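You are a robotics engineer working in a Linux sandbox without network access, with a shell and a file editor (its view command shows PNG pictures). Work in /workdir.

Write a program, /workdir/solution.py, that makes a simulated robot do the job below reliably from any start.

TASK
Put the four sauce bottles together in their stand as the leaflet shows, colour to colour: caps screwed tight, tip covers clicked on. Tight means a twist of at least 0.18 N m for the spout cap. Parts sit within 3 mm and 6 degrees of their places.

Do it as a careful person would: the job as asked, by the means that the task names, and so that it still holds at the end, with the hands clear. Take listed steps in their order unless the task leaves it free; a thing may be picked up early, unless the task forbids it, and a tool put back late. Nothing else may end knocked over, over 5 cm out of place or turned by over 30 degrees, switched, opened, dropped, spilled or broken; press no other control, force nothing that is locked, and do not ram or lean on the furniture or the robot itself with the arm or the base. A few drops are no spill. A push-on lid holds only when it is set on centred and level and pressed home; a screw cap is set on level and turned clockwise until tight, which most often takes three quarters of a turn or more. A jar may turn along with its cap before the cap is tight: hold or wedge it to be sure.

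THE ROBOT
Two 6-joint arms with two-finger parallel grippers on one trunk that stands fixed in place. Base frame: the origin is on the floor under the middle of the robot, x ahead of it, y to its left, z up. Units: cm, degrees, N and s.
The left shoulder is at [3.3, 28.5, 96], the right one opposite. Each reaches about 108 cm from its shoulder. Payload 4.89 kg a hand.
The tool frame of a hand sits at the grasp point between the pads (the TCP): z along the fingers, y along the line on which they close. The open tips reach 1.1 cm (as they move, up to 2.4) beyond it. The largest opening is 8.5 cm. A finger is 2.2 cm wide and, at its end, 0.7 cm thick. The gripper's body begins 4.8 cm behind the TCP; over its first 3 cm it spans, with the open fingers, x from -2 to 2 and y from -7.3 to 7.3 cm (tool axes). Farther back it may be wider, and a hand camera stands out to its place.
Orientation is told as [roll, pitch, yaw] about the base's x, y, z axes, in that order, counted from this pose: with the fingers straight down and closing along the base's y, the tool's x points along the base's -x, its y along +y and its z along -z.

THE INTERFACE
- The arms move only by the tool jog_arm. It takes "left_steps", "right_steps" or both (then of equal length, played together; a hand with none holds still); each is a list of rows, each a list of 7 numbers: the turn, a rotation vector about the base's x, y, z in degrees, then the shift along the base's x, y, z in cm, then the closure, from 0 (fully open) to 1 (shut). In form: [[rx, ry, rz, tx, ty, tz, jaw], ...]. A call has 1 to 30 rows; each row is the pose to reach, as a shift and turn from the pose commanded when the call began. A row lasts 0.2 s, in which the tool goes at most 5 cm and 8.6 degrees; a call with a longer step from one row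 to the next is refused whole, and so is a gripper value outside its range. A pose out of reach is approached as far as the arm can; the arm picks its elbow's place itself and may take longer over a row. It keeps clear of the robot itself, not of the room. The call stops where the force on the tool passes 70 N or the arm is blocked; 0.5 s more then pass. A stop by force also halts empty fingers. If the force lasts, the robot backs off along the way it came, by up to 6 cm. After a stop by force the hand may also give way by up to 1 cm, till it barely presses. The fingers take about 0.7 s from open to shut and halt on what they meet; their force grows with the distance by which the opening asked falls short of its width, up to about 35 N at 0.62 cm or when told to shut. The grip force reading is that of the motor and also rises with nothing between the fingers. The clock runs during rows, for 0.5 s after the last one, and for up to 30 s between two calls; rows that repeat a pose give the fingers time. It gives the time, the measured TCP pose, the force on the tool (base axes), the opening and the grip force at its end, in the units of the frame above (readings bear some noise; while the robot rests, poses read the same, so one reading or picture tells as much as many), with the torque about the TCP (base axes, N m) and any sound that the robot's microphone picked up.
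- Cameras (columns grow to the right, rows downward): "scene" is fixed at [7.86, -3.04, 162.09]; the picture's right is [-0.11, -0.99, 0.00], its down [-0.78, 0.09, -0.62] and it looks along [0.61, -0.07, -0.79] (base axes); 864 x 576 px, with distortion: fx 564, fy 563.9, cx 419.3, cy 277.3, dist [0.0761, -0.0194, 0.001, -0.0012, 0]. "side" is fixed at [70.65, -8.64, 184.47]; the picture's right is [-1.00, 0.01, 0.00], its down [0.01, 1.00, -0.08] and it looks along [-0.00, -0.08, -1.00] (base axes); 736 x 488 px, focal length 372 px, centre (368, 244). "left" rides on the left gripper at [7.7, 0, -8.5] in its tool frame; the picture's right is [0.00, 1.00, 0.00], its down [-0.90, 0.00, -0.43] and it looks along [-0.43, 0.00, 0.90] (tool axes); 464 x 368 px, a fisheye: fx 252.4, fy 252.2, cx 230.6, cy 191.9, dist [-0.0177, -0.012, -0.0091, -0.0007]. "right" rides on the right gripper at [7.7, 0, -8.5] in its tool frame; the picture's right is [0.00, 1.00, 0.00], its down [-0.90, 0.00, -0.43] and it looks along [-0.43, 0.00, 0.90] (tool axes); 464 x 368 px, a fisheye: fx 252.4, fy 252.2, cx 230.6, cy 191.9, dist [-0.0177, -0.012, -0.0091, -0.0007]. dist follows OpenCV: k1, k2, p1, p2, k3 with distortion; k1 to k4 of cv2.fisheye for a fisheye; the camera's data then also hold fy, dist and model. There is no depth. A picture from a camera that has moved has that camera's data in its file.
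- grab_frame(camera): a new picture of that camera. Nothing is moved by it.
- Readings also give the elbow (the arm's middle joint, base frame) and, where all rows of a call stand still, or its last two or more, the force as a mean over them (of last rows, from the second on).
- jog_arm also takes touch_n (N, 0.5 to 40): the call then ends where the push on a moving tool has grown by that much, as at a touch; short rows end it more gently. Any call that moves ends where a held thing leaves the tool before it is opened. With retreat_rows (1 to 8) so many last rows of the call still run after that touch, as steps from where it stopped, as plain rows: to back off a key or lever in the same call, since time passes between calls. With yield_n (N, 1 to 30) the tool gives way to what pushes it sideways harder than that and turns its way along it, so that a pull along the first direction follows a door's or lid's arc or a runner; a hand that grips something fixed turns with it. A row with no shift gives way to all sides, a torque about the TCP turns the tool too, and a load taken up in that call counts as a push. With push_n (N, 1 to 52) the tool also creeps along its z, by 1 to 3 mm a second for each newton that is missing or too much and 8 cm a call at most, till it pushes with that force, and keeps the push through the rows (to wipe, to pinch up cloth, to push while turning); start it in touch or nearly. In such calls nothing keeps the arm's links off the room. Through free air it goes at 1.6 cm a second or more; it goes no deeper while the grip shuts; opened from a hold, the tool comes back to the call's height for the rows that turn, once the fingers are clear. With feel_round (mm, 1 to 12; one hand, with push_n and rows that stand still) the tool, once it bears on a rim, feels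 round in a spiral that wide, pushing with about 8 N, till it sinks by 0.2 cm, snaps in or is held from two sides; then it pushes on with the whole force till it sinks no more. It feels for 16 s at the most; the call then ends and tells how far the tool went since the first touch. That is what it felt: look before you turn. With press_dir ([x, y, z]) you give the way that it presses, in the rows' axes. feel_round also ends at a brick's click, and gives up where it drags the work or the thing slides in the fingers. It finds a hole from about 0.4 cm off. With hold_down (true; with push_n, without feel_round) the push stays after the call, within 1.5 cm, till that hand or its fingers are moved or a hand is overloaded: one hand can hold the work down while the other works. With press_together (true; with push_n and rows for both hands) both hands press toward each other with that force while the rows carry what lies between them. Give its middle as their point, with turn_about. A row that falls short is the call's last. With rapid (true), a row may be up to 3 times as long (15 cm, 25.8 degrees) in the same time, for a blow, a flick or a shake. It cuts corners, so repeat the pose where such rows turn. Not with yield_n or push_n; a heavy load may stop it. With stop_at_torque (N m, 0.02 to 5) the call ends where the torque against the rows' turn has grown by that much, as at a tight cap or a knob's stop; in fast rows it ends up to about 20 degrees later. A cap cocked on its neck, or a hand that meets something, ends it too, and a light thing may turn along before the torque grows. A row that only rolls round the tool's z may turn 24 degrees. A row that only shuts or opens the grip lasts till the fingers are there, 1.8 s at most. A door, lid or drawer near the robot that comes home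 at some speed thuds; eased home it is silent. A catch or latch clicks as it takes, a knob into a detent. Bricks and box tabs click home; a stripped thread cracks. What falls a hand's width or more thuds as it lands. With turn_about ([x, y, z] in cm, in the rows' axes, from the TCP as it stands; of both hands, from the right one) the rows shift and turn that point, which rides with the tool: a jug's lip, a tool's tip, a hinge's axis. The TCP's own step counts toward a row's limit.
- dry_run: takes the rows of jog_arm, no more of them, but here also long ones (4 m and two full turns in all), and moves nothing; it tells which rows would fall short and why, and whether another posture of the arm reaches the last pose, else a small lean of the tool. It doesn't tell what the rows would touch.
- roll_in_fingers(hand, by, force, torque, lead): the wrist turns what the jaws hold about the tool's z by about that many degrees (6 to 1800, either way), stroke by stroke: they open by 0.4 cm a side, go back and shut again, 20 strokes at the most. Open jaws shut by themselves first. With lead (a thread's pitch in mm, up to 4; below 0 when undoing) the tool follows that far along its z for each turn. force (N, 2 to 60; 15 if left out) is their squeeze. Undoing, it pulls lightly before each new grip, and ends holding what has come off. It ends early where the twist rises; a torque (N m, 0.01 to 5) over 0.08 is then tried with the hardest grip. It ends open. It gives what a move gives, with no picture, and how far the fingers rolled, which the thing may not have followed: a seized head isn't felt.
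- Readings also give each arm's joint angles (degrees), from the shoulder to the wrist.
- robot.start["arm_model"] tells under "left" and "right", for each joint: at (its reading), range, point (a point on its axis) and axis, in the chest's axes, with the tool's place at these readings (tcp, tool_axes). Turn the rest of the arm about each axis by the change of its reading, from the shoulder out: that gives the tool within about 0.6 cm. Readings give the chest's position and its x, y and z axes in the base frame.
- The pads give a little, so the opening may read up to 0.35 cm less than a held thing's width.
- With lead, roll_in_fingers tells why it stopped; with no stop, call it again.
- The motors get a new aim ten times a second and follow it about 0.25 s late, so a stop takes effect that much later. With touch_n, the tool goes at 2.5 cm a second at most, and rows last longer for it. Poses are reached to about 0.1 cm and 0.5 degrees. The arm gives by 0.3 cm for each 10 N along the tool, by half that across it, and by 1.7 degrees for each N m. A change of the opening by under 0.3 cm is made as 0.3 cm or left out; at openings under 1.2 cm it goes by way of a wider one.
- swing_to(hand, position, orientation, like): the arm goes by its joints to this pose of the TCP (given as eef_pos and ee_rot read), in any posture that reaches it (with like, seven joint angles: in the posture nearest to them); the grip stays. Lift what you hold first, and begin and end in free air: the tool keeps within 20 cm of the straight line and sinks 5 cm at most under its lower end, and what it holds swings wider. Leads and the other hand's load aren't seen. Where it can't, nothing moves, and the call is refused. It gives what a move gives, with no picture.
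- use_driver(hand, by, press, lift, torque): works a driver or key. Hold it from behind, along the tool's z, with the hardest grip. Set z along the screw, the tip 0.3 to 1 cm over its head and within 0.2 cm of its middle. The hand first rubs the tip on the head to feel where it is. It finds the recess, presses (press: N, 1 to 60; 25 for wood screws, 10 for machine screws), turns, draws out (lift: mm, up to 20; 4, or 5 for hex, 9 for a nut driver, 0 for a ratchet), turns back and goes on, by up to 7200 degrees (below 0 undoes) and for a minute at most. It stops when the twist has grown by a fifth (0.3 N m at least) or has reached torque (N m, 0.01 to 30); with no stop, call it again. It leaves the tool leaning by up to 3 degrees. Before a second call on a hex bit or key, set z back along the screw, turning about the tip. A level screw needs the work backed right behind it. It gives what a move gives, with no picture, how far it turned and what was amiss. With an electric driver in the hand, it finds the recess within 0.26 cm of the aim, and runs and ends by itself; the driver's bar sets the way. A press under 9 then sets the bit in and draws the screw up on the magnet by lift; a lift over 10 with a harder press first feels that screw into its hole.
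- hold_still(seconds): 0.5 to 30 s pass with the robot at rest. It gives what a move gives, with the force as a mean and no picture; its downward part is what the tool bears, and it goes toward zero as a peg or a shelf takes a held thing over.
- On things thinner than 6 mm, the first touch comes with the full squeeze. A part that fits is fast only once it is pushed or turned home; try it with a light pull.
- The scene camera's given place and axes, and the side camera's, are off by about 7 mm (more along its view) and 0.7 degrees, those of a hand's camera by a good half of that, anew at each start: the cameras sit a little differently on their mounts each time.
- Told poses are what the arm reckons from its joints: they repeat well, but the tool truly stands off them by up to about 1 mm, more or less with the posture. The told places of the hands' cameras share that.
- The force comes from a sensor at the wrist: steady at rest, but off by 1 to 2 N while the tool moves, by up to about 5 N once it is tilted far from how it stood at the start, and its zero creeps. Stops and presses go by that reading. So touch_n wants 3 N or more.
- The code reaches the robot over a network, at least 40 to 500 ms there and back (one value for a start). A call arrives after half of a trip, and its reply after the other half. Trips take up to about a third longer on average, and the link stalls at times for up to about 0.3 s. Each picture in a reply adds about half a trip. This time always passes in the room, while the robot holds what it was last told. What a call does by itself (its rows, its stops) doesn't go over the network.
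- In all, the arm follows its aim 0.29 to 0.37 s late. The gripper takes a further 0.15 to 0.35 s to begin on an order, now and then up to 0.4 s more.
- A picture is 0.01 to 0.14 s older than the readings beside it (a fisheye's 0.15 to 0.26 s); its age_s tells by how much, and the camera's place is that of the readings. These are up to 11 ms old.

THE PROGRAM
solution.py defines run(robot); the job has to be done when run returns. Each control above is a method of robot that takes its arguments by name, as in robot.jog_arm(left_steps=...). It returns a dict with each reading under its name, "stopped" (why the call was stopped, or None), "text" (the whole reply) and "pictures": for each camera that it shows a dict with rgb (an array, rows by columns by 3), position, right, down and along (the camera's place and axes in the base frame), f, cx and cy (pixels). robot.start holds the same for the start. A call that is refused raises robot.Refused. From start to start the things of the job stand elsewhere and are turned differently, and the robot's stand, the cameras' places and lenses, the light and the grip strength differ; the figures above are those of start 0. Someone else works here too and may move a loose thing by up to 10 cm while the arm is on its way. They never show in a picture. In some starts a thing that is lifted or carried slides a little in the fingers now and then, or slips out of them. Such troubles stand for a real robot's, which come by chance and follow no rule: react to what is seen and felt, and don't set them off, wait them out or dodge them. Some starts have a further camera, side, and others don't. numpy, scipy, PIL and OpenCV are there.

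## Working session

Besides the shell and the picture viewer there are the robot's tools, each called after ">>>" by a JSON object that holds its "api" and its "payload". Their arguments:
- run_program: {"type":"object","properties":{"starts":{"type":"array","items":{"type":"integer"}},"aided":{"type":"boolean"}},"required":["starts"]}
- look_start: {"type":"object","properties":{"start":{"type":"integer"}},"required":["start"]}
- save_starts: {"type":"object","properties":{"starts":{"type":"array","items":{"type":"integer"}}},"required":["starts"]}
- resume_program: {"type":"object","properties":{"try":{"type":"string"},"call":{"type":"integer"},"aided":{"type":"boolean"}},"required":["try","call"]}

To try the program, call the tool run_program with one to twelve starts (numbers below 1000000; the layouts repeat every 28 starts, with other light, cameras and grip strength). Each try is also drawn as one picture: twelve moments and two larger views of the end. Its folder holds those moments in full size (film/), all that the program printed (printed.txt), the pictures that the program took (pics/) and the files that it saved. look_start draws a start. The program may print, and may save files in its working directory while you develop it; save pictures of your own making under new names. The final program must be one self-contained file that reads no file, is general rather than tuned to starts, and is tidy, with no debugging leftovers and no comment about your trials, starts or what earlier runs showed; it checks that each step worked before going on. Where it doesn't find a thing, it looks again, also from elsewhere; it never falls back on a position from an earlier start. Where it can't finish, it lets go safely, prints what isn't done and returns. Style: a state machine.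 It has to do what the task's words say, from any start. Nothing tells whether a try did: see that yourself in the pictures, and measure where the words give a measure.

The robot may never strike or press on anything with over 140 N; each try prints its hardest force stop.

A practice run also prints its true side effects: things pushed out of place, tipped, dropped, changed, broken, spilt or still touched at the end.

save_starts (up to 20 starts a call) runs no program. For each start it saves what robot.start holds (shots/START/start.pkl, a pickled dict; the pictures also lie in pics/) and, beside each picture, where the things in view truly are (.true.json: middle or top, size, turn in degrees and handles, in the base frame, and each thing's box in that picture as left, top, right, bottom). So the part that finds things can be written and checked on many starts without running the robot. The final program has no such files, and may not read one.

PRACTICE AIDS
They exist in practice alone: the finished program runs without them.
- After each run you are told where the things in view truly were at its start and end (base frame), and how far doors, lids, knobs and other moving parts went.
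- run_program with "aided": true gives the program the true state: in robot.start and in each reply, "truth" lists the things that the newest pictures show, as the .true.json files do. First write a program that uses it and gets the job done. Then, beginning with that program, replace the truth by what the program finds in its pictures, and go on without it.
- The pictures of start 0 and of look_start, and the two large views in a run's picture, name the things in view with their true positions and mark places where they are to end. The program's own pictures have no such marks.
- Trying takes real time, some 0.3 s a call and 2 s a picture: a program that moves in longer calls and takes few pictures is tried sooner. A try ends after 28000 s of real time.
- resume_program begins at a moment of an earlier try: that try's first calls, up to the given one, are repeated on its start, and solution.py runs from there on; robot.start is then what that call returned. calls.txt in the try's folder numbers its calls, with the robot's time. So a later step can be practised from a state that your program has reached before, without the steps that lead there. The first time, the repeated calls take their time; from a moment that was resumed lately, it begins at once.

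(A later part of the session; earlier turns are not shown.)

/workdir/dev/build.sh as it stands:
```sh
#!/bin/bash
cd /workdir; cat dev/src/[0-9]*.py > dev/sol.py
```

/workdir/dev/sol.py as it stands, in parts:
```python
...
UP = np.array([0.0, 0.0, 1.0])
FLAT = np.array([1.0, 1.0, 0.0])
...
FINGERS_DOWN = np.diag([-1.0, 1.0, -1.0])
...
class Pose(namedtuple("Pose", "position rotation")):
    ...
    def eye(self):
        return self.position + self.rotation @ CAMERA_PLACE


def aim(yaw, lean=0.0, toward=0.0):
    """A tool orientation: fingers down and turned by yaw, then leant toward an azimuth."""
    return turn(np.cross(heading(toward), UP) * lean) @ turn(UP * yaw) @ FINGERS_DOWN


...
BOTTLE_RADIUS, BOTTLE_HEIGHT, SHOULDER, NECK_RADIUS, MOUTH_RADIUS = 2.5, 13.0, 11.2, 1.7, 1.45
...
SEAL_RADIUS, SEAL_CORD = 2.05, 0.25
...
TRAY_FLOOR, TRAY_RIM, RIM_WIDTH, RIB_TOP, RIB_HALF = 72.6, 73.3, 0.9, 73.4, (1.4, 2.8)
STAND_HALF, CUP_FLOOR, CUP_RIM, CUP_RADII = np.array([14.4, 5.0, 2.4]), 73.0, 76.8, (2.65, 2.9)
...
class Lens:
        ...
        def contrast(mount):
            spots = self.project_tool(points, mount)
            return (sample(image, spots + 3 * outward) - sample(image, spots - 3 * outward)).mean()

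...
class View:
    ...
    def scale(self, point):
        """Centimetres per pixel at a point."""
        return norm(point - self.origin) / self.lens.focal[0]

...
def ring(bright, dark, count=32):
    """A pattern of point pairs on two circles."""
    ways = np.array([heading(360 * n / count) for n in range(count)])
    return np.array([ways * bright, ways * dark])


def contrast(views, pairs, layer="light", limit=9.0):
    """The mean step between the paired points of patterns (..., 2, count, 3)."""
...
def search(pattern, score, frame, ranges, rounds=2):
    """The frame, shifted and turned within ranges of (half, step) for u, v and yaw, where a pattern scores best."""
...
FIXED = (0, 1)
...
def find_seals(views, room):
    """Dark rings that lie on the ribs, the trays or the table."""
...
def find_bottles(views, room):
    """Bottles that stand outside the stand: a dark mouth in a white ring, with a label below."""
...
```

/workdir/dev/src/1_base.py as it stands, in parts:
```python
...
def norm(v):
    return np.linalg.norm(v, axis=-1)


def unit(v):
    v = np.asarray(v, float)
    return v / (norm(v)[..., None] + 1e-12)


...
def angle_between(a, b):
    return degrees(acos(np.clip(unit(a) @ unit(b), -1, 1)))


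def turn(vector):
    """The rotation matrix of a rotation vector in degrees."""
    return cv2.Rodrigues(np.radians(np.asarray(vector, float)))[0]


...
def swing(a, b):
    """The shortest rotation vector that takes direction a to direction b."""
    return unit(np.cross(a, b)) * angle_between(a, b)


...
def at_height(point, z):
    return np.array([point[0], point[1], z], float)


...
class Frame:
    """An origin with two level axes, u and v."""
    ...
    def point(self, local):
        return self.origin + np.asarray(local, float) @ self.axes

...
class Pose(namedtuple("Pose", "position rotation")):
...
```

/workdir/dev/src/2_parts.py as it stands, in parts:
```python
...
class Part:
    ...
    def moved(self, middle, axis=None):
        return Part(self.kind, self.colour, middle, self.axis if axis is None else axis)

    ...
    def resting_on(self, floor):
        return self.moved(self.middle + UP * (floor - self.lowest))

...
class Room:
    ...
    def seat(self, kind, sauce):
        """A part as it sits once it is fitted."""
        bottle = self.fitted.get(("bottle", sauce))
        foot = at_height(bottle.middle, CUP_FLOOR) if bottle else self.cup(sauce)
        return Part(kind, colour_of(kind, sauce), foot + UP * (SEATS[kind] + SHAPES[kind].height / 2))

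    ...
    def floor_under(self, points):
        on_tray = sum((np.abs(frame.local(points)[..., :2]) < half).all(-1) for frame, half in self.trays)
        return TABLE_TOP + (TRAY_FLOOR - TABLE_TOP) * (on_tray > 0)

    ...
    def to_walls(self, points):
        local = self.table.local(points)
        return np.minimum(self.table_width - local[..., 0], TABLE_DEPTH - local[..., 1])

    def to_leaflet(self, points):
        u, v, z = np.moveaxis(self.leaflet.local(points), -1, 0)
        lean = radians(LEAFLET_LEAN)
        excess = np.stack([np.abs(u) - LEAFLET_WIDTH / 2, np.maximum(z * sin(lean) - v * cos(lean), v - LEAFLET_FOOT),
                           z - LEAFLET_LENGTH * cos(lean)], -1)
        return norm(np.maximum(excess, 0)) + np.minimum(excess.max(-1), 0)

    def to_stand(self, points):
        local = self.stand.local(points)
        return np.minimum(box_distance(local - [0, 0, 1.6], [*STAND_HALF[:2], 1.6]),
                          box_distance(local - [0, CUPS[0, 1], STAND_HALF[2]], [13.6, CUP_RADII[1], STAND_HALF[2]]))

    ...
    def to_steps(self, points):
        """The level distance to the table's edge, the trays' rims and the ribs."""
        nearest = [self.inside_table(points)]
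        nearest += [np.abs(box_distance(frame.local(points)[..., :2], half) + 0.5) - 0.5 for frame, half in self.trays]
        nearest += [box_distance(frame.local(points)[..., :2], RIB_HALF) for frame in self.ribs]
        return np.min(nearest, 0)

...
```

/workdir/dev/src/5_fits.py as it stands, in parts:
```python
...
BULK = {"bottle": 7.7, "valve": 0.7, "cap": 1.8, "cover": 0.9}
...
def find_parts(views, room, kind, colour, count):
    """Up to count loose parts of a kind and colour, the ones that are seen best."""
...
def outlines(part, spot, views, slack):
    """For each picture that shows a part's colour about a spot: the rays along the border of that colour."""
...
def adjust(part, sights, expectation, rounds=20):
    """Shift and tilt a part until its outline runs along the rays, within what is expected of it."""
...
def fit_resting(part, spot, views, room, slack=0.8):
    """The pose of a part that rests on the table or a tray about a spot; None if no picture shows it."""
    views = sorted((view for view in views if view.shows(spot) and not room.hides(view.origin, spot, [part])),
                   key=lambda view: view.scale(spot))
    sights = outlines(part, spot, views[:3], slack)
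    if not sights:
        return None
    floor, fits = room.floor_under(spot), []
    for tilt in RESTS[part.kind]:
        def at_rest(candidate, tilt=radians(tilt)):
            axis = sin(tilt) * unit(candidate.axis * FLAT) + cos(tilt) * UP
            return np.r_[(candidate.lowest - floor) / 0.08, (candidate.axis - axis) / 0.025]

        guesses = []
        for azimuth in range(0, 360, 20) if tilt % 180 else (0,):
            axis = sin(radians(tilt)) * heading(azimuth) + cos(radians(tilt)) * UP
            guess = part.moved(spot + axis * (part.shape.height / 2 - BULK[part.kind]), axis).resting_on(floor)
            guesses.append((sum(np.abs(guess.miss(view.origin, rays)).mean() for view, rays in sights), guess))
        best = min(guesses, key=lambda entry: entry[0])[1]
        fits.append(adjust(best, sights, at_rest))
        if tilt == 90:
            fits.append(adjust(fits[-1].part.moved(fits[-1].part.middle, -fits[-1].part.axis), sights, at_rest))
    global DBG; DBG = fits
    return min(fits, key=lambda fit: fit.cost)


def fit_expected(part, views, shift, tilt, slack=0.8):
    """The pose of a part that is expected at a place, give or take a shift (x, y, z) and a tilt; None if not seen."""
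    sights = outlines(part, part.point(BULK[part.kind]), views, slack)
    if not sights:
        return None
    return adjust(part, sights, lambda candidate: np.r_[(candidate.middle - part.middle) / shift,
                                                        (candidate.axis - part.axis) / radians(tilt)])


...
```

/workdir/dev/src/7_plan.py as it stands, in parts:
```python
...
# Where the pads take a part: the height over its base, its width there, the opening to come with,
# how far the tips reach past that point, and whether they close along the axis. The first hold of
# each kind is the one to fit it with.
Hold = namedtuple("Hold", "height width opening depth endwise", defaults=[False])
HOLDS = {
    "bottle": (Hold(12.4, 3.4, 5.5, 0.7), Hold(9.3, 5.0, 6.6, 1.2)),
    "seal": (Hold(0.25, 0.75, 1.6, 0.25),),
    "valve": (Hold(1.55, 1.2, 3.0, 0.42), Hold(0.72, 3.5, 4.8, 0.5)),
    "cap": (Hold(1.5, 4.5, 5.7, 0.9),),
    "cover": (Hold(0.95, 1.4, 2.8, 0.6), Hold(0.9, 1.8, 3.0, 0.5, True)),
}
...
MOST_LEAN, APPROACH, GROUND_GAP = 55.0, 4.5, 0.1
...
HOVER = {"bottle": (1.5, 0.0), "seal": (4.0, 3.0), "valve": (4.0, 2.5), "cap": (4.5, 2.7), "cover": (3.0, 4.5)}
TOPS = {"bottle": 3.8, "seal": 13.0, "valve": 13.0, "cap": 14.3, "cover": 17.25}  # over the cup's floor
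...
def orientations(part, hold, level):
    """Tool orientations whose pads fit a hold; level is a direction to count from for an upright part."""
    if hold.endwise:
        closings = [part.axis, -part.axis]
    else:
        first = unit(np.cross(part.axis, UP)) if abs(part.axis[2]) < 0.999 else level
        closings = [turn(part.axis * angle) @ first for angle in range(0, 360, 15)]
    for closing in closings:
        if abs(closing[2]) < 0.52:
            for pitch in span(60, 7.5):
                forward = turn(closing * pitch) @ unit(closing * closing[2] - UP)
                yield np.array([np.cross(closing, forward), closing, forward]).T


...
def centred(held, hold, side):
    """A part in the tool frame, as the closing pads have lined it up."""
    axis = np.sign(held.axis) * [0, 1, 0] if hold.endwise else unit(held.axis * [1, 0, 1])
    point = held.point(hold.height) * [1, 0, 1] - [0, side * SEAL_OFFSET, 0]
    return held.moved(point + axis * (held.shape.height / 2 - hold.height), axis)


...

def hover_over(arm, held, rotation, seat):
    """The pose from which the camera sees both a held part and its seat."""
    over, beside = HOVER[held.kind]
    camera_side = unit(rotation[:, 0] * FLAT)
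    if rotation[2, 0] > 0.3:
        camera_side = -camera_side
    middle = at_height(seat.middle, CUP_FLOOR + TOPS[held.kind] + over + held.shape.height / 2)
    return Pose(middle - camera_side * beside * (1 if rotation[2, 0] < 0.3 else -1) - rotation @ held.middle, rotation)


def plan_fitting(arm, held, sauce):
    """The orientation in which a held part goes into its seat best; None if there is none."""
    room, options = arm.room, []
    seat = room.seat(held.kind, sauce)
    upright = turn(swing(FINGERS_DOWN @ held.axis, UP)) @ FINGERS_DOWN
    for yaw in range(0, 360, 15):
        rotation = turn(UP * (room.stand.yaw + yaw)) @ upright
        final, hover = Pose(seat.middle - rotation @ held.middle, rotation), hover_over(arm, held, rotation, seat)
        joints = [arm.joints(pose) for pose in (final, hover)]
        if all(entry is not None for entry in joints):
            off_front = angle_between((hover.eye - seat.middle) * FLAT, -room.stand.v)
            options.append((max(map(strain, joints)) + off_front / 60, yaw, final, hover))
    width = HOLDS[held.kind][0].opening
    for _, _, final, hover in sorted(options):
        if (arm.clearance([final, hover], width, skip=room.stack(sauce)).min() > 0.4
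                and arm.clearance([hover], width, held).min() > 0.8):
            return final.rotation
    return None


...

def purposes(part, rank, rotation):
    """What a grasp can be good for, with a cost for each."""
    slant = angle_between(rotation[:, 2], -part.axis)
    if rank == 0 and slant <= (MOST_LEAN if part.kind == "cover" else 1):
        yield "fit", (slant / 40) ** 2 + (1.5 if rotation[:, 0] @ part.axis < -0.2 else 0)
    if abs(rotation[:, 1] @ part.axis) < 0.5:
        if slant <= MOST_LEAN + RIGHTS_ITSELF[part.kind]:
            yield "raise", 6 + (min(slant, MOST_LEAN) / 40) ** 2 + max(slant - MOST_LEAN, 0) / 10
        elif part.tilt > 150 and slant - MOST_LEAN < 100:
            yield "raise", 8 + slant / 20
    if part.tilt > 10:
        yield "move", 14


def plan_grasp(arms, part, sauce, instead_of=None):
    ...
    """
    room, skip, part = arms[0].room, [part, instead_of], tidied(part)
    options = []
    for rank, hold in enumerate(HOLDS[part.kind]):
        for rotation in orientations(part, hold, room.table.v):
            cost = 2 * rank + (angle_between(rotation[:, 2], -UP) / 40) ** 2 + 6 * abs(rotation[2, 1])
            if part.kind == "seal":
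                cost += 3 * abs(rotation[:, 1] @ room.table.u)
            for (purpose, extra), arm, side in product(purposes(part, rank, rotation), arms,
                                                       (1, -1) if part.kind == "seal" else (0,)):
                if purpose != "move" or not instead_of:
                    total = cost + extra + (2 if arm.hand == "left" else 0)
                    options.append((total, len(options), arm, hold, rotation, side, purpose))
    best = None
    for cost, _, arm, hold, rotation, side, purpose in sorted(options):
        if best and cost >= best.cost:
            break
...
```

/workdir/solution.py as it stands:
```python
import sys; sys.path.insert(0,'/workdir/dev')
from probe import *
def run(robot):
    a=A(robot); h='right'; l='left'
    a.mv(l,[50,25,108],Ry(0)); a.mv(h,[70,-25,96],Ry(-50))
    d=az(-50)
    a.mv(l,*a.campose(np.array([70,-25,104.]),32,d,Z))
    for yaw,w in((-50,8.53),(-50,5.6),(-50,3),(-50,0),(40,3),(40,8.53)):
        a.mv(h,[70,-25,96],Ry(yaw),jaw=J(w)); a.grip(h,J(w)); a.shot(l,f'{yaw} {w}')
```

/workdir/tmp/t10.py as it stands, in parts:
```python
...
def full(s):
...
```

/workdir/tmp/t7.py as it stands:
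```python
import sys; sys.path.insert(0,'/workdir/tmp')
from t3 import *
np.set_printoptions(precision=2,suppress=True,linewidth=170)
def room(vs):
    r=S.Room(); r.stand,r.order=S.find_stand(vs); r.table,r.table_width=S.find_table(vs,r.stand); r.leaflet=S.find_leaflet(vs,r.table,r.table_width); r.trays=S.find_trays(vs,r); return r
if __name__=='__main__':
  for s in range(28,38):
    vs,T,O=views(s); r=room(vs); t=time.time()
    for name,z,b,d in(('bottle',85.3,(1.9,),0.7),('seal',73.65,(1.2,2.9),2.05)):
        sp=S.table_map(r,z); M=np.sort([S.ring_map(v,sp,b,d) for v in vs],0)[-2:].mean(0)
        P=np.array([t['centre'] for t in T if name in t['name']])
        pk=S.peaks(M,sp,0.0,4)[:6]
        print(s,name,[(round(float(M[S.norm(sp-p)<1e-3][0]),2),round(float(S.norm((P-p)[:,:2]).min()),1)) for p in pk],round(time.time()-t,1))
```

```bash
cd /workdir; cat > tmp/t11.py <<'E'
import sys; sys.path.insert(0,'/workdir/tmp')
from t10 import *
import json
for s in range(28,38):
    r=full(s)
    for p in r.loose:
        if p.kind=='cover':
            m=p.middle[None]
            print(s,p,p.middle,'tilt %.0f'%p.tilt,'axis vs out %.0f'%S.angle_between(p.axis*S.FLAT,(p.middle-S.ARM_BASE['right'])*S.FLAT),'reach %.0f %.0f'%tuple(S.norm((p.middle-S.ARM_BASE[h])*S.FLAT) for h in S.HANDS),'steps %.1f walls %.1f stand %.1f leaf %.1f'%(r.to_steps(m)[0],r.to_walls(m)[0],r.to_stand(m)[0],r.to_leaflet(m)[0]),'floor',r.floor_under(m)[0])
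E
python tmp/t11.py
```

```text
28 brown cover [ 69.72 -36.28  72.79] tilt 90 axis vs out 38 reach 64 101 steps 3.6 walls 28.9 stand 15.8 leaf 37.4 floor 72.0
28 yellow cover [109.37 -31.    72.62] tilt 90 axis vs out 29 reach 104 127 steps 4.7 walls 4.7 stand 34.5 leaf 26.5 floor 72.0
28 red cover [106.   -29.35  72.57] tilt 90 axis vs out 29 reach 101 123 steps 3.8 walls 8.2 stand 30.8 leaf 23.6 floor 72.0
28 green cover [ 58.03 -11.26  72.68] tilt 90 axis vs out 2 reach 60 74 steps 13.3 walls 54.9 stand 3.5 leaf 28.0 floor 72.0
29 brown cover [ 83.44 -24.85  72.69] tilt 90 axis vs out 132 reach 79 102 steps 3.4 walls 22.1 stand 19.7 leaf 36.8 floor 72.0
29 yellow cover [ 91.65 -26.24  73.25] tilt 90 axis vs out 127 reach 87 110 steps 0.4 walls 15.3 stand 24.3 leaf 34.9 floor 72.6
29 red cover [72.37 -4.02 72.38] tilt 90 axis vs out 105 reach 76 81 steps 9.0 walls 44.6 stand 3.3 leaf 30.1 floor 72.0
29 green cover [58.2  -5.02 72.5 ] tilt 90 axis vs out 0 reach 64 70 steps 3.2 walls 53.9 stand 14.5 leaf 40.2 floor 72.0
30 brown cover [71.84 -7.04 72.07] tilt 90 axis vs out 175 reach 75 82 steps 7.3 walls 43.3 stand 8.2 leaf 28.4 floor 72.0
30 yellow cover [56.86  9.72 72.76] tilt 90 axis vs out 48 reach 73 60 steps 4.1 walls 63.5 stand 6.1 leaf 27.1 floor 72.0
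30 red cover [82.81 13.61 72.08] tilt 90 axis vs out 143 reach 95 82 steps 13.3 walls 42.3 stand 4.4 leaf 8.0 floor 72.0
30 green cover [ 72.47 -20.42  72.78] tilt 89 axis vs out 167 reach 70 91 steps 2.4 walls 33.4 stand 18.3 leaf 37.1 floor 72.0
31 brown cover [ 63.25 -26.13  72.72] tilt 90 axis vs out 15 reach 59 89 steps 5.3 walls 40.5 stand 10.4 leaf 30.6 floor 72.0
31 yellow cover [ 50.51 -17.86  72.29] tilt 90 axis vs out 31 reach 51 75 steps 3.3 walls 55.4 stand 13.6 leaf 35.8 floor 72.0
31 red cover [104.05 -29.98  72.37] tilt 90 axis vs out 90 reach 99 122 steps 3.1 walls 8.9 stand 29.5 leaf 29.2 floor 72.0
31 green cover [ 58.1  -13.1   72.64] tilt 90 axis vs out 135 reach 60 76 steps 12.0 walls 53.4 stand 4.9 leaf 27.8 floor 72.0
32 brown cover [84.71 -3.82 72.67] tilt 90 axis vs out 48 reach 87 91 steps 6.2 walls 38.4 stand 11.7 leaf 5.9 floor 72.0
32 yellow cover [ 66.61 -28.8   72.9 ] tilt 90 axis vs out 2 reach 62 93 steps 1.5 walls 37.0 stand 9.1 leaf 33.0 floor 72.0
32 red cover [99.   -4.56 72.55] tilt 90 axis vs out 34 reach 100 104 steps 9.4 walls 28.8 stand 22.6 leaf 4.3 floor 72.0
32 green cover [77.43 -1.14 72.19] tilt 90 axis vs out 26 reach 82 83 steps 13.3 walls 41.6 stand 8.6 leaf 9.5 floor 72.0
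33 brown cover [ 75.81 -32.78  72.22] tilt 90 axis vs out 136 reach 70 102 steps 2.8 walls 37.2 stand 10.3 leaf 33.6 floor 72.0
33 yellow cover [90.99 -6.31 72.66] tilt 90 axis vs out 39 reach 92 98 steps 9.7 walls 40.8 stand 9.2 leaf 7.8 floor 72.0
33 red cover [ 78.77 -40.1   72.57] tilt 90 axis vs out 130 reach 73 110 steps 2.6 walls 30.0 stand 15.7 leaf 37.0 floor 72.0
33 green cover [ 78.5  -35.52  72.42] tilt 90 axis vs out 135 reach 73 106 steps 2.2 walls 33.4 stand 11.4 leaf 33.8 floor 72.0
34 brown cover [ 77.85 -26.67  72.44] tilt 90 axis vs out 152 reach 73 99 steps 4.7 walls 40.2 stand 6.1 leaf 32.2 floor 72.0
34 yellow cover [89.73 -6.37 72.47] tilt 90 axis vs out 36 reach 91 97 steps 10.7 walls 42.0 stand 6.5 leaf 11.7 floor 72.0
34 red cover [ 68.72 -17.27  72.58] tilt 90 axis vs out 115 reach 67 86 steps 11.4 walls 53.3 stand 6.2 leaf 32.4 floor 72.0
34 green cover [ 63.3  -10.8   72.38] tilt 91 axis vs out 163 reach 65 78 steps 8.3 walls 61.7 stand 5.6 leaf 31.8 floor 72.0
35 brown cover [ 66.54 -12.94  72.69] tilt 90 axis vs out 40 reach 67 82 steps 12.3 walls 47.8 stand 3.7 leaf 29.0 floor 72.0
35 yellow cover [ 93.64 -47.9   72.43] tilt 90 axis vs out 50 reach 88 126 steps 3.9 walls 3.9 stand 35.3 leaf 45.9 floor 72.0
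35 red cover [56.37 -3.78 72.44] tilt 90 axis vs out 52 reach 63 68 steps 8.4 walls 61.5 stand 4.5 leaf 29.5 floor 72.0
35 green cover [ 65.7  -17.3   72.67] tilt 90 axis vs out 91 reach 65 84 steps 9.6 walls 45.3 stand 7.4 leaf 32.3 floor 72.0
36 brown cover [ 96.87 -36.66  72.38] tilt 90 axis vs out 151 reach 91 120 steps 2.4 walls 10.1 stand 28.3 leaf 32.8 floor 72.0
36 yellow cover [ 73.82 -32.33  72.35] tilt 90 axis vs out 108 reach 69 101 steps 3.0 walls 29.5 stand 15.1 leaf 37.4 floor 72.0
36 red cover [ 78.66 -37.14  72.54] tilt 90 axis vs out 105 reach 73 107 steps 3.0 walls 22.6 stand 19.9 leaf 38.3 floor 72.0
36 green cover [ 64.95 -24.57  72.69] tilt 90 axis vs out 40 reach 61 89 steps 4.1 walls 41.2 stand 12.7 leaf 38.5 floor 72.0
37 brown cover [ 72.92 -24.74  72.59] tilt 90 axis vs out 158 reach 69 95 steps 3.2 walls 34.9 stand 12.8 leaf 36.0 floor 72.0
37 yellow cover [108.04 -32.07  72.65] tilt 90 axis vs out 108 reach 103 126 steps 4.9 walls 4.9 stand 34.3 leaf 33.8 floor 72.0
37 red cover [ 68.61 -17.02  72.51] tilt 90 axis vs out 89 reach 67 86 steps 6.9 walls 43.4 stand 9.6 leaf 33.8 floor 72.0
37 green cover [55.86 -6.63 72.36] tilt 91 axis vs out 154 reach 61 70 steps 5.2 walls 59.8 stand 11.0 leaf 35.3 floor 72.0
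```

```bash
cd /workdir; for r in 025_start28 008_start0 009_start0 010_start0 011_start0 012_start0 013_start0; do echo "== $r"; tail -n +3 runs/$r/solution.py; done
```

```text
== 025_start28
def run(robot):
    a=A(robot); log=[]
    def shot(h,tag):
        r=robot.grab_frame(camera=h)
        log.append(dict(tag=tag,cam=h,pic=r['pictures'][h],truth=r.get('truth'),read={k:v for k,v in a.last.items() if k not in('pictures','text','truth')}))
    for h in('left','right'):
        p=a.pose(h)[0]; a.mv(h,[p[0]-3,p[1],110],Ry(0)); a.mv(h,[30,55 if h=='left' else -55,112],Ry(0))
    shot('scene','parked')
    for h,views in(('left',[(44,24,45,0),(58,28,10,0),(62,6,0,0)]),('right',[(52,-10,45,0),(70,-16,45,0),(76,-36,10,0),(86,-22,-10,20)])):
        for x,y,yaw,t in views:
            a.mv(h,[x,y,107],Ry(yaw,t,yaw))
            a.last=robot.jog_arm(**{h+'_steps':[[0]*7]}); shot(h,f'{x} {y}')
        a.mv(h,[30,55 if h=='left' else -55,112],Ry(0))
    pickle.dump(log,open('log.pkl','wb'))
== 008_start0
def run(robot):
    a=A(robot); R=Ry(45)
    def put(h,i):
        a.mv(h,CUP[i]+Z*20,R)
        a.mv(h,CUP[i]+Z*13,R,touch_n=5,quiet=True)
        a.grip(h,J(5.5)); a.mv(h,CUP[i]+Z*19,R)
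    a.mv('left',T(5,-4,25),R); put('left',3)
    a.mv('left',[53.5,-15.3,92],R); a.mv('left',[53.5,-15.3,86],R); a.grip('left',1); a.mv('left',[53.5,-15.3,102],R)
    a.mv('left',CUP[2]+Z*29.5,R); put('left',2)
    a.mv('left',[43.7,1.8,95],R,jaw=J(6))
    s=np.array([43.7,1.8,73.65])
    a.mv('left',s+Z*(2.15-0.5),R); a.shot('left','open')
    for w in (4.9,4.55,4.25,3.9,3.4,2.5,0):
        a.grip('left',J(w)); a.shot('left',str(w))
== 009_start0
N=[np.array(x) for x in ([58.92,1.1,86],[63.92,-3.85,86],[69.0,-8.85,86],[73.97,-13.97,86])]
def run(robot):
    a=A(robot); R=Ry(45); a.jaw['left']=J(4.25)
    S=[[43.7,1.8,73.65],[44.4,9.6,73.65],[36.6,8.2,73.65],[38,16,73.65]]
    for i,w in enumerate((4.25,4.45,4.35,4.1)):
        s=np.array(S[i])
        if i:
            a.mv('left',s+Z*20,R,jaw=J(5.6)); a.mv('left',s+Z*1.65,R); a.grip('left',J(w))
        a.mv('left',s+Z*20,R)
        a.mv('left',N[i]+Z*3,R,quiet=False); a.shot('left','above %s'%w)
        a.mv('left',N[i]+Z*(1.65-1.2),R,touch_n=3,quiet=False); a.shot('left','down')
        a.grip('left',J(5.4)); a.mv('left',N[i]+Z*3,R); a.shot('left','after')
        a.mv('left',N[i]+Z*8,R)
== 010_start0
N=[np.array(x) for x in ([58.92,1.1,86],[63.92,-3.85,86],[69.0,-8.85,86],[73.97,-13.97,86])]
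def run(robot):
    a=A(robot); R=Ry(45); a.jaw['left']=J(4.25)
    S=np.array([[43.7,1.8,73.65],[44.4,9.6,73.65],[36.6,8.2,73.65],[38,16,73.65]])
    s=S[0]
    for w in (4.25,3.7,3.1):
        if w!=4.25: a.grip('left',J(5.4)); a.mv('left',s+Z*1.75,R); a.grip('left',J(w))
        a.mv('left',s+Z*2.9,R,step=0.2,quiet=False); a.shot('left','lift %s'%w)
    a.mv('left',s+Z*1.8,R,step=0.2); a.grip('left',J(5.4)); a.mv('left',s+Z*8,R)
    R=Ry(-45); s=S[1]
    g=s+V*1.9
    a.mv('left',g+Z*12,R,jaw=J(1.6)); a.mv('left',g+Z*2.2,R); a.shot('left','wall open'); a.grip('left',1); a.shot('left','wall shut')
    a.mv('left',g+Z*5,R,step=0.5,quiet=False); a.shot('left','wall lift')
== 011_start0
N=[np.array(x) for x in ([58.92,1.1,86],[63.92,-3.85,86],[69.0,-8.85,86],[73.97,-13.97,86])]
def run(robot):
    a=A(robot); R=Ry(-45); a.jaw['left']=1
    S=np.array([[44.4,9.6,73.65],[43.7,1.9,73.65],[36.6,8.2,73.65],[38,16,73.65]])
    for i,err in enumerate((0*U,0.15*U,0.2*V,-0.3*V)):
        g=S[i]+V*1.9
        if i:
            a.mv('left',g+Z*20,R,jaw=J(1.6)); a.mv('left',g+Z*2.2,R); a.grip('left',1)
        a.mv('left',g+Z*20,R)
        n=N[i]+V*1.9+err
        a.mv('left',n+Z*5,R); a.mv('left',n+Z*3.2,R); a.shot('left','above')
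        a.mv('left',n+Z*1.5,R,touch_n=3,quiet=False)
        a.grip('left',J(1.5)); a.shot('left','open'); a.mv('left',n+Z*5,R); a.shot('left','after')
        a.mv('left',n+Z*8,R)
    a.mv('left',PARK['left'],R0)
== 012_start0
N=[np.array(x) for x in ([58.92,1.1,86],[63.92,-3.85,86],[69.0,-8.85,86],[73.97,-13.97,86])]
def run(robot):
    a=A(robot); R=Ry(-45)
    for i in range(4):
        n=N[i]+Z*2.28
        a.mv('left',n+Z*6,R,jaw=J(3.7)); a.mv('left',n+Z*0.8,R)
        if i==0:
            for k in range(16):
                a.last=robot.jog_arm(left_steps=[[0,0,0,0,0,-0.2,J(3.7)]]*3); L=a.last
                print(round(L['left_eef_pos'][2]-2.28,2),L['left_wrist_force'],L['text'].split('\n')[-1] if 'sound' in L['text'] or 'click' in L['text'] else '')
                if L['left_wrist_force'][2]>40: break
        else:
            for f in (4,10,25):
                a.mv('left',n-Z*2.2,R,touch_n=f,quiet=False)
        a.shot('left','pushed'); a.mv('left',n+Z*2,R); a.shot('left','after')
        a.mv('left',n+Z*6,R)
    a.mv('left',PARK['left'],R0)
== 013_start0
def run(robot):
    a=A(robot); R=Ry(45); h='right'
    VV=np.array([[62.1,-25.6,72],[86.5,-27.5,72.6],[76.3,-43,72]])
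    for i,err in enumerate((0*U,0.15*U,0.3*V)):
        g=VV[i]+Z*(1.05+2.45)
        a.mv(h,g*[1,1,0]+Z*95,R,jaw=J(3)); a.mv(h,g,R); a.grip(h,1); a.mv(h,g*[1,1,0]+Z*95,R)
        n=N[i]+err+Z*3.5
        a.mv(h,n+Z*5,R); a.mv(h,n+Z*0.3,R); a.shot(h,'above')
        press(a,h,0.2,12,15)
        a.shot(h,'down')
        a.grip(h,J(3)); a.mv(h,n+Z*2,R); a.shot(h,'after')
        a.mv(h,n+Z*6,R)
```

```bash
cd /workdir; for r in 015 017 019 020 021 022 023; do echo "== $r"; tail -n +3 runs/${r}_start0/solution.py; done
```

```text
== 015
def run(robot):
    a=A(robot); R=Ry(45); h='right'; a.jaw[h]=1
    for k in range(6):
        a.last=robot.roll_in_fingers(hand=h,by=180,force=30,torque=0.25,lead=3); a.say(h); print(extra(a.last))
        a.shot(h,'turned')
== 017
def run(robot):
    a=A(robot); h='right'; a.jaw[h]=1
    a.grip(h,J(6)); 
    n=np.array([64.1,-3.93,88.0])
    a.mv(h,n,Ry(90)); a.grip(h,1)
    for k in range(11):
        a.last=robot.jog_arm(right_steps=[[0,0,-4*i,0,0,0,1] for i in (0,1,2,3,4,5)],push_n=16,stop_at_torque=0.35); a.say(h); print(extra(a.last))
    a.grip(h,J(6)); a.mv(h,n,Ry(45)); a.grip(h,1)
    a.shot(h,'turned')
== 019
def run(robot):
    a=A(robot); h='right'; a.jaw[h]=1
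    n=np.array([64.1,-3.93,88.0])
    for rep in range(2):
        a.grip(h,J(6)); 
        a.mv(h,n,Ry(90)); a.grip(h,1)
        for k in range(11):
            a.last=robot.jog_arm(right_steps=[[0,0,-4*i,0,0,0,1] for i in (0,1,2,3,4,5)],push_n=16,stop_at_torque=0.35); L=a.last; print(L['right_eef_pos'],L['right_ee_rot'][2],L['right_wrist_force'],L['right_wrist_torque'],L['stopped'])
    a.grip(h,J(6)); a.mv(h,n,Ry(45)); a.grip(h,1)
    a.shot(h,'turned')
== 020
def run(robot):
    a=A(robot); h='right'; a.jaw[h]=1
    n=np.array([64.1,-3.93,87.3])
    def pr(t=''):
        L=a.last; print(t,L['right_eef_pos'],L['right_ee_rot'],L['right_wrist_force'],L['right_wrist_torque'],L['stopped'])
    a.grip(h,J(6)); a.mv(h,n,Ry(45)); a.grip(h,1)
    for k in range(10):
        a.last=robot.jog_arm(right_steps=[[0,0,0,*map(float,U*0.2),1]]*3); pr('shift')
        if np.hypot(*a.last['right_wrist_force'][:2])>8: break
    for k in range(12):
        a.last=robot.jog_arm(right_steps=[[0,0,-5,0,0,0,1]]*3); pr('turn')
        if a.last['right_wrist_torque'][2]>0.4: break
    a.shot(h,'turned')
== 021
def run(robot):
    a=A(robot); h='right'; a.jaw[h]=1
    n=np.array([64.1,-3.93,87.3])
    def pr(t=''):
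        L=a.last; print(t,L['right_eef_pos'],L['right_ee_rot'],L['right_wrist_force'],L['right_wrist_torque'],L['stopped'])
    a.grip(h,J(6)); a.mv(h,n,Ry(45)); a.grip(h,1)
    ax=np.cross(Z,U)
    a.last=robot.jog_arm(right_steps=[[*map(float,ax*5*k/4),*map(float,U*1.0*k/4),1] for k in (1,2,3,4,4,4)]); pr('lean')
    for k in range(10):
        a.last=robot.jog_arm(right_steps=[[*map(float,ax*0.8),*map(float,U*0.2),1]]*3); pr('shift')
        if np.hypot(*a.last['right_wrist_force'][:2])>8: break
    tz=a.pose(h)[1][:,2]
    for k in range(12):
        a.last=robot.jog_arm(right_steps=[[*map(float,tz*5),0,0,0,1]]*3); pr('turn %.2f'%(np.array(a.last['right_wrist_torque'])@-tz))
        if a.last['right_wrist_torque'][2]>0.4: break
    a.shot(h,'turned')
== 022
def run(robot):
    a=A(robot); h='right'; a.jaw[h]=1; l='left'
    n=np.array([64.1,-3.93,87.6])
    def pr(t=''):
        L=a.last; print(t,L['left_eef_pos'][2],L['left_ee_rot'][2],L['left_wrist_force'],L['left_wrist_torque'][2],L['right_wrist_force'],L['stopped'],extra(L))
    a.grip(h,J(6)); a.mv(h,n+Z*8,Ry(45),jaw=J(5.8))
    R=Ry(45,62,45); c=n*[1,1,0]+Z*79.8-V*1.2
    a.mv(h,n-V*14+Z*8,Ry(45,30,45)); a.mv(h,c-R[:,2]*7,R); a.shot(h,'before'); a.mv(h,c,R,step=1,touch_n=5); a.grip(h,J(4.6)); a.shot(h,'hold')
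    a.mv(l,n+Z*12,Ry(-30),jaw=J(5.6)); a.mv(l,n,Ry(-30),touch_n=5); a.shot(l,'over'); a.shot('scene')
    for rep in range(5):
        a.grip(l,1)
        a.last=robot.jog_arm(left_steps=[[0,0,-10*i,0,0,-0.0077*i,1] for i in range(1,7)],stop_at_torque=0.06); pr('stroke')
        if a.last['stopped']: break
        a.grip(l,J(5.6)); a.mv(l,n-Z*0.05*(rep+1),Ry(-30))
    for k in range(24):
        a.last=robot.jog_arm(left_steps=[[0,0,-2.5,0,0,0,1]]*3); pr('turn')
        if a.last['left_wrist_torque'][2]>0.45: break
    a.shot(h,'turned')
== 023
def run(robot):
    a=A(robot); h='right'; l='left'; a.jaw[h]=J(4.6); a.jaw[l]=1
    a.grip(l,J(5.6)); a.mv(l,a.pose(l)[0]+Z*12); a.mv(l,PARK[l],Ry(0))
    a.grip(h,J(5.8)); p,R=a.pose(h); a.mv(h,p-R[:,2]*8); a.mv(h,[60,-25,98],Ry(42),jaw=J(3))
    c=np.array([70.1,-36.2,72.7]); ax=az(42)
    R=Ry(42,45,222); print(R.round(2))
    corner=c+ax*0.1; corner[2]=72.15
    g=corner+R[:,0]*1.1-R[:,2]*tip(1.4)
    a.mv(h,g+Z*20,R); a.mv(h,g+Z*3,R); a.shot(h,'pre'); a.mv(h,g,R,touch_n=4,quiet=False); a.shot(h,'at'); a.grip(h,1); a.shot(h,'grip'); a.mv(h,g+Z*22,R); a.shot(h,'held')
    off=R.T@(c-g); print(off, R.T@ax)
    R2=Ry(45,45,45); print(R2@R.T@ax)
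    t=np.array([64.1,-4.0,90.25])
    a.mv(h,t+Z*6-V*10,R2); a.mv(h,t+Z*1.4-R2@off,R2); a.shot(h,'above')
    a.mv(l,*a.campose(t,14,U*0.9-V*0.2-Z*0.35,-Z)) if 0 else None
    press(a,h,0.2,16,25)
    a.shot(h,'down')
    a.grip(h,J(3)); a.shot(h,'open'); a.mv(h,a.pose(h)[0]+Z*3); a.shot(h,'after')
```

```bash
cd /workdir; python - <<'E'
import re
p='dev/src/5_fits.py'; s=open(p).read()
s=s.replace("    global DBG; DBG = fits\n","")
s=s.replace("    return min(fits, key=lambda fit: fit.cost)\n","    best = min(fits, key=lambda fit: fit.cost)\n    return best._replace(part=best.part.resting_on(floor))\n")
i=s.index("def fit_expected")
s=s[:i]+'''def fit_expected(part, views, shift, tilt, axes=np.eye(3)):
    """The pose of a part that is expected at a place, give or take shifts and tilts along some axes."""
    def as_expected(candidate):
        return np.r_[(candidate.middle - part.middle) @ axes / shift, (candidate.axis - part.axis) @ axes / np.radians(tilt)]

    sights = outlines(part, part.point(BULK[part.kind]), views, 0.8)
    return adjust(part, sights, as_expected) if sights else None


# Circular edges, each (radius, 1 if it is brighter outside else -1).
MOUTH_EDGES = ((MOUTH_RADIUS, 1),)
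SEAL_EDGES = ((SEAL_RADIUS + SEAL_CORD, 1), (SEAL_RADIUS - SEAL_CORD, -1))


def fit_ring(views, centre, edges, reach):
    """The centre of level circular edges, and their contrast."""
    gap = max(0.08, 1.2 * min(view.scale(centre) for view in views))
    pattern = np.concatenate([ring(radius + side * gap, radius - side * gap) for radius, side in edges], 1)
    frame, score = search(pattern, lambda pairs: contrast(views, pairs, limit=0.6), Frame(centre, 0),
                          [(reach, gap), (reach, gap), FIXED])
    return frame.origin, score


def find_mouth(views, expected):
    """The middle of a standing bottle's mouth; None if it is not about where it is expected."""
    centre, score = fit_ring(views, expected, MOUTH_EDGES, 1.0)
    return centre if score > 0.1 else None


def refit(part, views, room):
    """A loose part as close pictures show it; None if it is not there."""
    if part.kind == "seal":
        centre, score = max((fit_ring(views, at_height(part.middle, floor + SEAL_CORD), SEAL_EDGES, 1.0)
                             for floor in (RIB_TOP, room.floor_under(part.middle))), key=lambda found: found[1])
        return part.moved(centre) if score > 0.15 else None
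    if part.kind == "bottle" and part.tilt < 10:
        mouth = find_mouth(views, part.top)
        return None if mouth is None else part.moved(at_height(mouth, part.middle[2]))
    fit = fit_resting(part, part.point(BULK[part.kind]), views, room)
    return fit.part if fit and fit.error < 1.5 else None


def detect(views, room, kind, colour, count):
    """Up to count loose parts of a kind and colour that are not known yet."""
    if kind == "seal":
        found = find_seals(views, room)
    elif kind == "bottle":
        found = [bottle for bottle in find_bottles(views, room) if bottle.colour == colour]
    else:
        found = []
    found = [part for part in found if all(norm(part.middle - other.middle) > 3 for other in room.parts)]
    return found[:count] if found or kind == "seal" else find_parts(views, room, kind, colour, count)
'''
open(p,'w').write(s)

p='dev/src/7_plan.py'; s=open(p).read()
i=s.index("def hover_over"); j=s.index("def plan_fitting")
s=s[:i]+'''def upright(rotation, held):
    """The nearest tool orientation in which a held part's axis points up."""
    return turn(swing(rotation @ held.axis, UP)) @ rotation


def hover_over(held, rotation, seat):
    """The pose from which the camera sees both a held part and its seat."""
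    over, beside = HOVER[held.kind]
    middle = at_height(seat.middle, CUP_FLOOR + TOPS[held.kind] + over + held.shape.height / 2)
    if rotation[2, 0] > -0.3:
        middle -= unit(rotation[:, 0] * FLAT) * beside
    return Pose(middle - rotation @ held.middle, rotation)


'''+s[j:]
s=s.replace("""    upright = turn(swing(FINGERS_DOWN @ held.axis, UP)) @ FINGERS_DOWN
    for yaw in range(0, 360, 15):
        rotation = turn(UP * (room.stand.yaw + yaw)) @ upright
""","""    for yaw in range(0, 360, 15):
        rotation = upright(aim(room.stand.yaw + yaw), held)
""").replace("hover_over(arm, held, rotation, seat)","hover_over(held, rotation, seat)")
s=s.replace("""    upright = turn(swing(FINGERS_DOWN @ held.axis, UP)) @ FINGERS_DOWN
    excess = max(angle_between(upright[:, 2], -UP) - MOST_LEAN, 0)
    return turn(unit(np.cross(upright[:, 2], -UP)) * excess) @ upright
""","""    rotation = upright(FINGERS_DOWN, held)
    excess = max(angle_between(rotation[:, 2], -UP) - MOST_LEAN, 0)
    return turn(unit(np.cross(rotation[:, 2], -UP)) * excess) @ rotation
""")
s=s.replace("""            off_front = angle_between((hover.eye - seat.middle) * FLAT, -room.stand.v)
""","""            off_front = angle_between((rotation[:, 0] - 2 * rotation[:, 2]) * FLAT, -room.stand.v)
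""")
# skew holds
s=s.replace('''# how far the tips reach past that point, and whether they close along the axis. The first hold of
# each kind is the one to fit it with.
Hold = namedtuple("Hold", "height width opening depth endwise", defaults=[False])''','''# how far the tips reach past that point, and by how much they close askew of straight across it.
# The first hold of each kind is the one to fit it with.
Hold = namedtuple("Hold", "height width opening depth skew", defaults=[0])''')
s=s.replace('''"cover": (Hold(0.95, 1.4, 2.8, 0.6), Hold(0.9, 1.8, 3.0, 0.5, True)),''','''"cover": (Hold(0.95, 1.4, 2.8, 0.6), Hold(0.9, 1.8, 3.0, 0.5, 90), Hold(0.9, 2.0, 3.3, 0.5, 25),
              Hold(0.9, 2.2, 3.4, 0.5, 55)),''')
s=s.replace('''    if hold.endwise:
        closings = [part.axis, -part.axis]
    else:
        first = unit(np.cross(part.axis, UP)) if abs(part.axis[2]) < 0.999 else level
        closings = [turn(part.axis * angle) @ first for angle in range(0, 360, 15)]
''','''    first = unit(np.cross(part.axis, UP)) if abs(part.axis[2]) < 0.999 else level
    if hold.skew:
        closings = [turn(UP * angle) @ first for angle in {hold.skew, 180 - hold.skew, 180 + hold.skew, 360 - hold.skew}]
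    else:
        closings = [turn(part.axis * angle) @ first for angle in range(0, 360, 15)]
''')
s=s.replace('''    axis = np.sign(held.axis) * [0, 1, 0] if hold.endwise else unit(held.axis * [1, 0, 1])
''','''    axis = held.axis if hold.skew else unit(held.axis * [1, 0, 1])
''')
s=s.replace("def purposes(part, rank, rotation):","def purposes(part, hold, rotation):")
s=s.replace("    if rank == 0 and slant <=","    if hold == HOLDS[part.kind][0] and slant <=")
s=s.replace("    if abs(rotation[:, 1] @ part.axis) < 0.5:\n","    if not hold.skew:\n")
s=s.replace("purposes(part, rank, rotation), arms","purposes(part, hold, rotation), arms")
open(p,'w').write(s)
E
dev/build.sh; rm tmp/room*.pkl; time python tmp/t10.py 28 29 30 31 32 33 34 35 36 37 | grep -v -E "seal|bottle"
```

```text
28 valve 81/1:rfit0(0,c1,0.1s) | 70/3:rfit0(0,c1,0.1s) | 58/179:rmove1(0,c16,8.7s)rmove1(0,c17,6.0s)rmove1(0,c17,6.0s)rmove1(0,c17,6.0s) | 88/1:rraise0(15,c7,0.4s)rfit0(0,c1,0.1s)
28 cap 95/121:rmove0(23,c15,0.3s)rraise0(45,c12,0.1s)rfit0(0,c1,0.1s) | 91/0:rfit0(0,c1,0.1s) | 85/89:rraise0(15,c11,0.1s)rfit0(0,c1,0.1s) | 85/2:rfit0(0,c1,0.1s)
28 cover 64/90:rfit0(45,c5,0.1s) | 104/90:rmove2(38,c20,0.2s)rfit0(38,c3,0.1s) | 101/90:rmove0(30,c16,0.2s)rfit0(45,c3,0.0s) | 60/90:rmove0(8,c15,0.6s)rfit0(45,c4,0.0s)
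29 valve 71/1:rfit0(0,c1,0.1s) | 74/2:rfit0(0,c1,0.1s) | 85/0:rfit0(0,c1,0.1s) | 94/2:rraise0(8,c7,0.3s)rfit0(0,c1,0.2s)
29 cap 100/94:lraise0(38,c12,0.1s)rfit0(0,c1,0.1s) | 103/1:rraise0(38,c9,0.1s)rfit0(0,c1,0.1s) | 97/90:rmove0(17,c17,0.4s)rraise0(45,c9,0.1s)rfit0(0,c1,0.1s) | 98/0:rraise0(23,c7,0.2s)rfit0(0,c1,0.1s)
29 cover 79/90:rfit0(45,c3,0.0s) | 87/90:NONE | 76/90:rfit0(53,c6,0.1s) | 64/90:rfit0(38,c5,0.1s)
30 valve 69/0:rfit0(0,c1,0.2s) | 67/1:rfit0(0,c1,0.1s) | 90/1:rfit0(0,c1,0.1s) | 93/1:rraise0(8,c7,0.3s)rfit0(0,c1,0.2s)
30 cap 105/120:rraise0(54,c14,0.1s)rfit0(0,c1,0.1s) | 99/90:rraise0(45,c9,0.1s)rfit0(0,c1,0.1s) | 83/91:rraise0(45,c10,0.1s)rfit0(0,c1,0.1s) | 94/0:rraise0(15,c7,0.3s)rfit0(0,c1,0.1s)
30 cover 75/90:rfit0(38,c3,0.1s) | 73/90:rfit0(45,c8,0.1s) | 95/90:lmove0(8,c17,0.7s)rfit0(45,c3,0.0s) | 70/89:rfit0(38,c3,0.1s)
31 valve 82/0:rfit0(0,c1,0.1s) | 71/2:rfit0(0,c1,0.1s) | 79/1:rfit0(0,c1,0.1s) | 88/0:rraise0(15,c7,0.5s)rfit0(0,c1,0.1s)
31 cap 81/121:rmove0(8,c15,0.3s)rraise0(53,c12,0.1s)rfit0(0,c1,0.1s) | 105/90:NONE | 88/1:rfit0(0,c1,0.1s) | 85/0:rfit0(0,c1,0.1s)
31 cover 59/90:rfit0(38,c6,0.1s) | 51/90:rfit0(45,c5,0.1s) | 99/90:rmove1(23,c17,0.1s)rfit0(38,c3,0.1s) | 60/90:rfit0(45,c4,0.0s)
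32 valve 82/1:rfit0(0,c1,0.1s) | 56/0:rfit0(0,c0,0.1s) | 67/4:rfit0(0,c1,0.1s) | 83/0:rraise0(23,c8,0.8s)rfit0(0,c1,0.1s)
32 cap 85/119:rraise0(60,c12,0.1s)rfit0(0,c1,0.1s) | 91/1:rfit0(0,c2,0.1s) | 59/90:rraise0(38,c10,0.1s)rfit0(0,c1,0.1s) | 85/0:rfit0(0,c1,0.1s)
32 cover 87/90:rmove0(0,c15,0.2s)rfit0(45,c3,0.0s) | 62/90:rfit0(45,c5,0.1s) | 100/90:rmove0(45,c18,0.3s)rfit0(45,c3,0.0s) | 82/90:rmove0(0,c15,0.2s)rfit0(38,c3,0.1s)
33 valve 91/1:rfit0(0,c2,0.1s) | 72/0:rfit0(0,c1,0.1s) | 92/1:rraise0(8,c7,0.4s)rfit0(0,c1,0.1s) | 92/1:rfit0(0,c5,0.1s)
33 cap 102/1:rraise0(30,c10,0.2s)rfit0(0,c1,0.1s) | 99/90:rraise0(45,c9,0.1s)rfit0(0,c1,0.1s) | 97/2:rraise0(23,c8,0.3s)rfit0(0,c1,0.1s) | 95/0:rraise0(15,c7,0.3s)rfit0(0,c1,0.1s)
33 cover 70/90:rfit0(45,c3,0.0s) | 92/90:rmove0(8,c16,0.2s)rfit0(38,c3,0.1s) | 73/90:rfit0(45,c3,0.0s) | 73/90:rmove1(0,c17,0.4s)rfit0(38,c3,0.1s)
34 valve 92/1:rraise0(8,c7,0.4s)rfit0(0,c1,0.1s) | 82/0:rfit0(0,c1,0.1s) | 86/1:rfit0(0,c1,0.1s) | 98/1:rraise0(23,c7,0.3s)rfit0(0,c1,0.1s)
34 cap 102/0:rraise0(30,c8,0.1s)rfit0(0,c1,0.1s) | 94/90:rraise0(40,c14,0.1s)rfit0(0,c1,0.1s) | 97/1:rraise0(23,c8,0.3s)rfit0(0,c1,0.1s) | 95/0:rraise0(15,c7,0.3s)rfit0(0,c1,0.1s)
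34 cover 73/90:rfit0(38,c3,0.1s) | 91/90:rmove0(8,c16,0.3s)rfit0(38,c3,0.1s) | 67/90:rfit0(45,c4,0.1s) | 65/91:rfit0(38,c3,0.1s)
35 valve 70/1:rfit0(0,c1,0.1s) | 82/0:rfit0(0,c1,0.1s) | 86/1:rfit0(0,c1,0.1s) | 66/0:rfit0(0,c0,0.1s)
35 cap 96/1:rraise0(15,c7,0.2s)rfit0(0,c1,0.1s) | 100/90:rmove0(23,c15,0.2s)rraise0(45,c9,0.1s)rfit0(0,c1,0.1s) | 85/90:rraise0(23,c11,0.1s)rfit0(0,c1,0.1s) | 89/2:rfit0(0,c1,0.1s)
35 cover 67/90:rmove0(0,c16,0.6s)rfit0(38,c4,0.1s) | 88/90:rmove0(23,c15,0.1s)rfit0(45,c3,0.0s) | 63/90:rmove0(0,c15,0.6s)rfit0(38,c4,0.1s) | 65/90:rfit0(45,c4,0.1s)
36 valve 92/3:lfit0(0,c3,0.1s) | 85/0:rfit0(0,c1,0.1s) | 66/1:rfit0(0,c1,0.1s) | 86/0:rfit0(0,c1,0.1s)
36 cap 84/121:rmove0(8,c15,0.3s)rraise0(45,c12,0.1s)rfit0(0,c1,0.1s) | 100/91:rmove0(23,c15,0.3s)rraise0(38,c9,0.1s)rfit0(0,c1,0.1s) | 84/91:rraise0(27,c12,0.3s)rfit0(0,c1,0.1s) | 90/1:rfit0(0,c1,0.1s)
36 cover 91/90:rfit0(45,c3,0.0s) | 69/90:rfit0(45,c4,0.0s) | 73/90:rfit0(45,c4,0.0s) | 61/90:rfit0(38,c6,0.1s)
37 valve 63/0:rfit0(0,c1,0.1s) | 93/0:lfit0(0,c3,0.1s) | 96/0:lfit0(0,c3,0.1s) | 90/1:rfit0(0,c1,0.1s)
37 cap 81/119:rraise0(54,c13,0.1s)rfit0(0,c1,0.1s) | 75/90:rraise0(30,c10,0.1s)rfit0(0,c1,0.1s) | 96/0:rraise0(15,c7,0.3s)rfit0(0,c1,0.1s) | 93/0:rraise0(8,c7,0.3s)rfit0(0,c1,0.1s)
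37 cover 69/90:rfit0(38,c3,0.1s) | 103/90:rmove1(38,c18,0.3s)rfit0(45,c3,0.0s) | 67/90:rfit0(45,c4,0.1s) | 61/91:rfit0(38,c3,0.1s)
real	2m9.972s
user	2m8.801s
sys	0m0.712s
```

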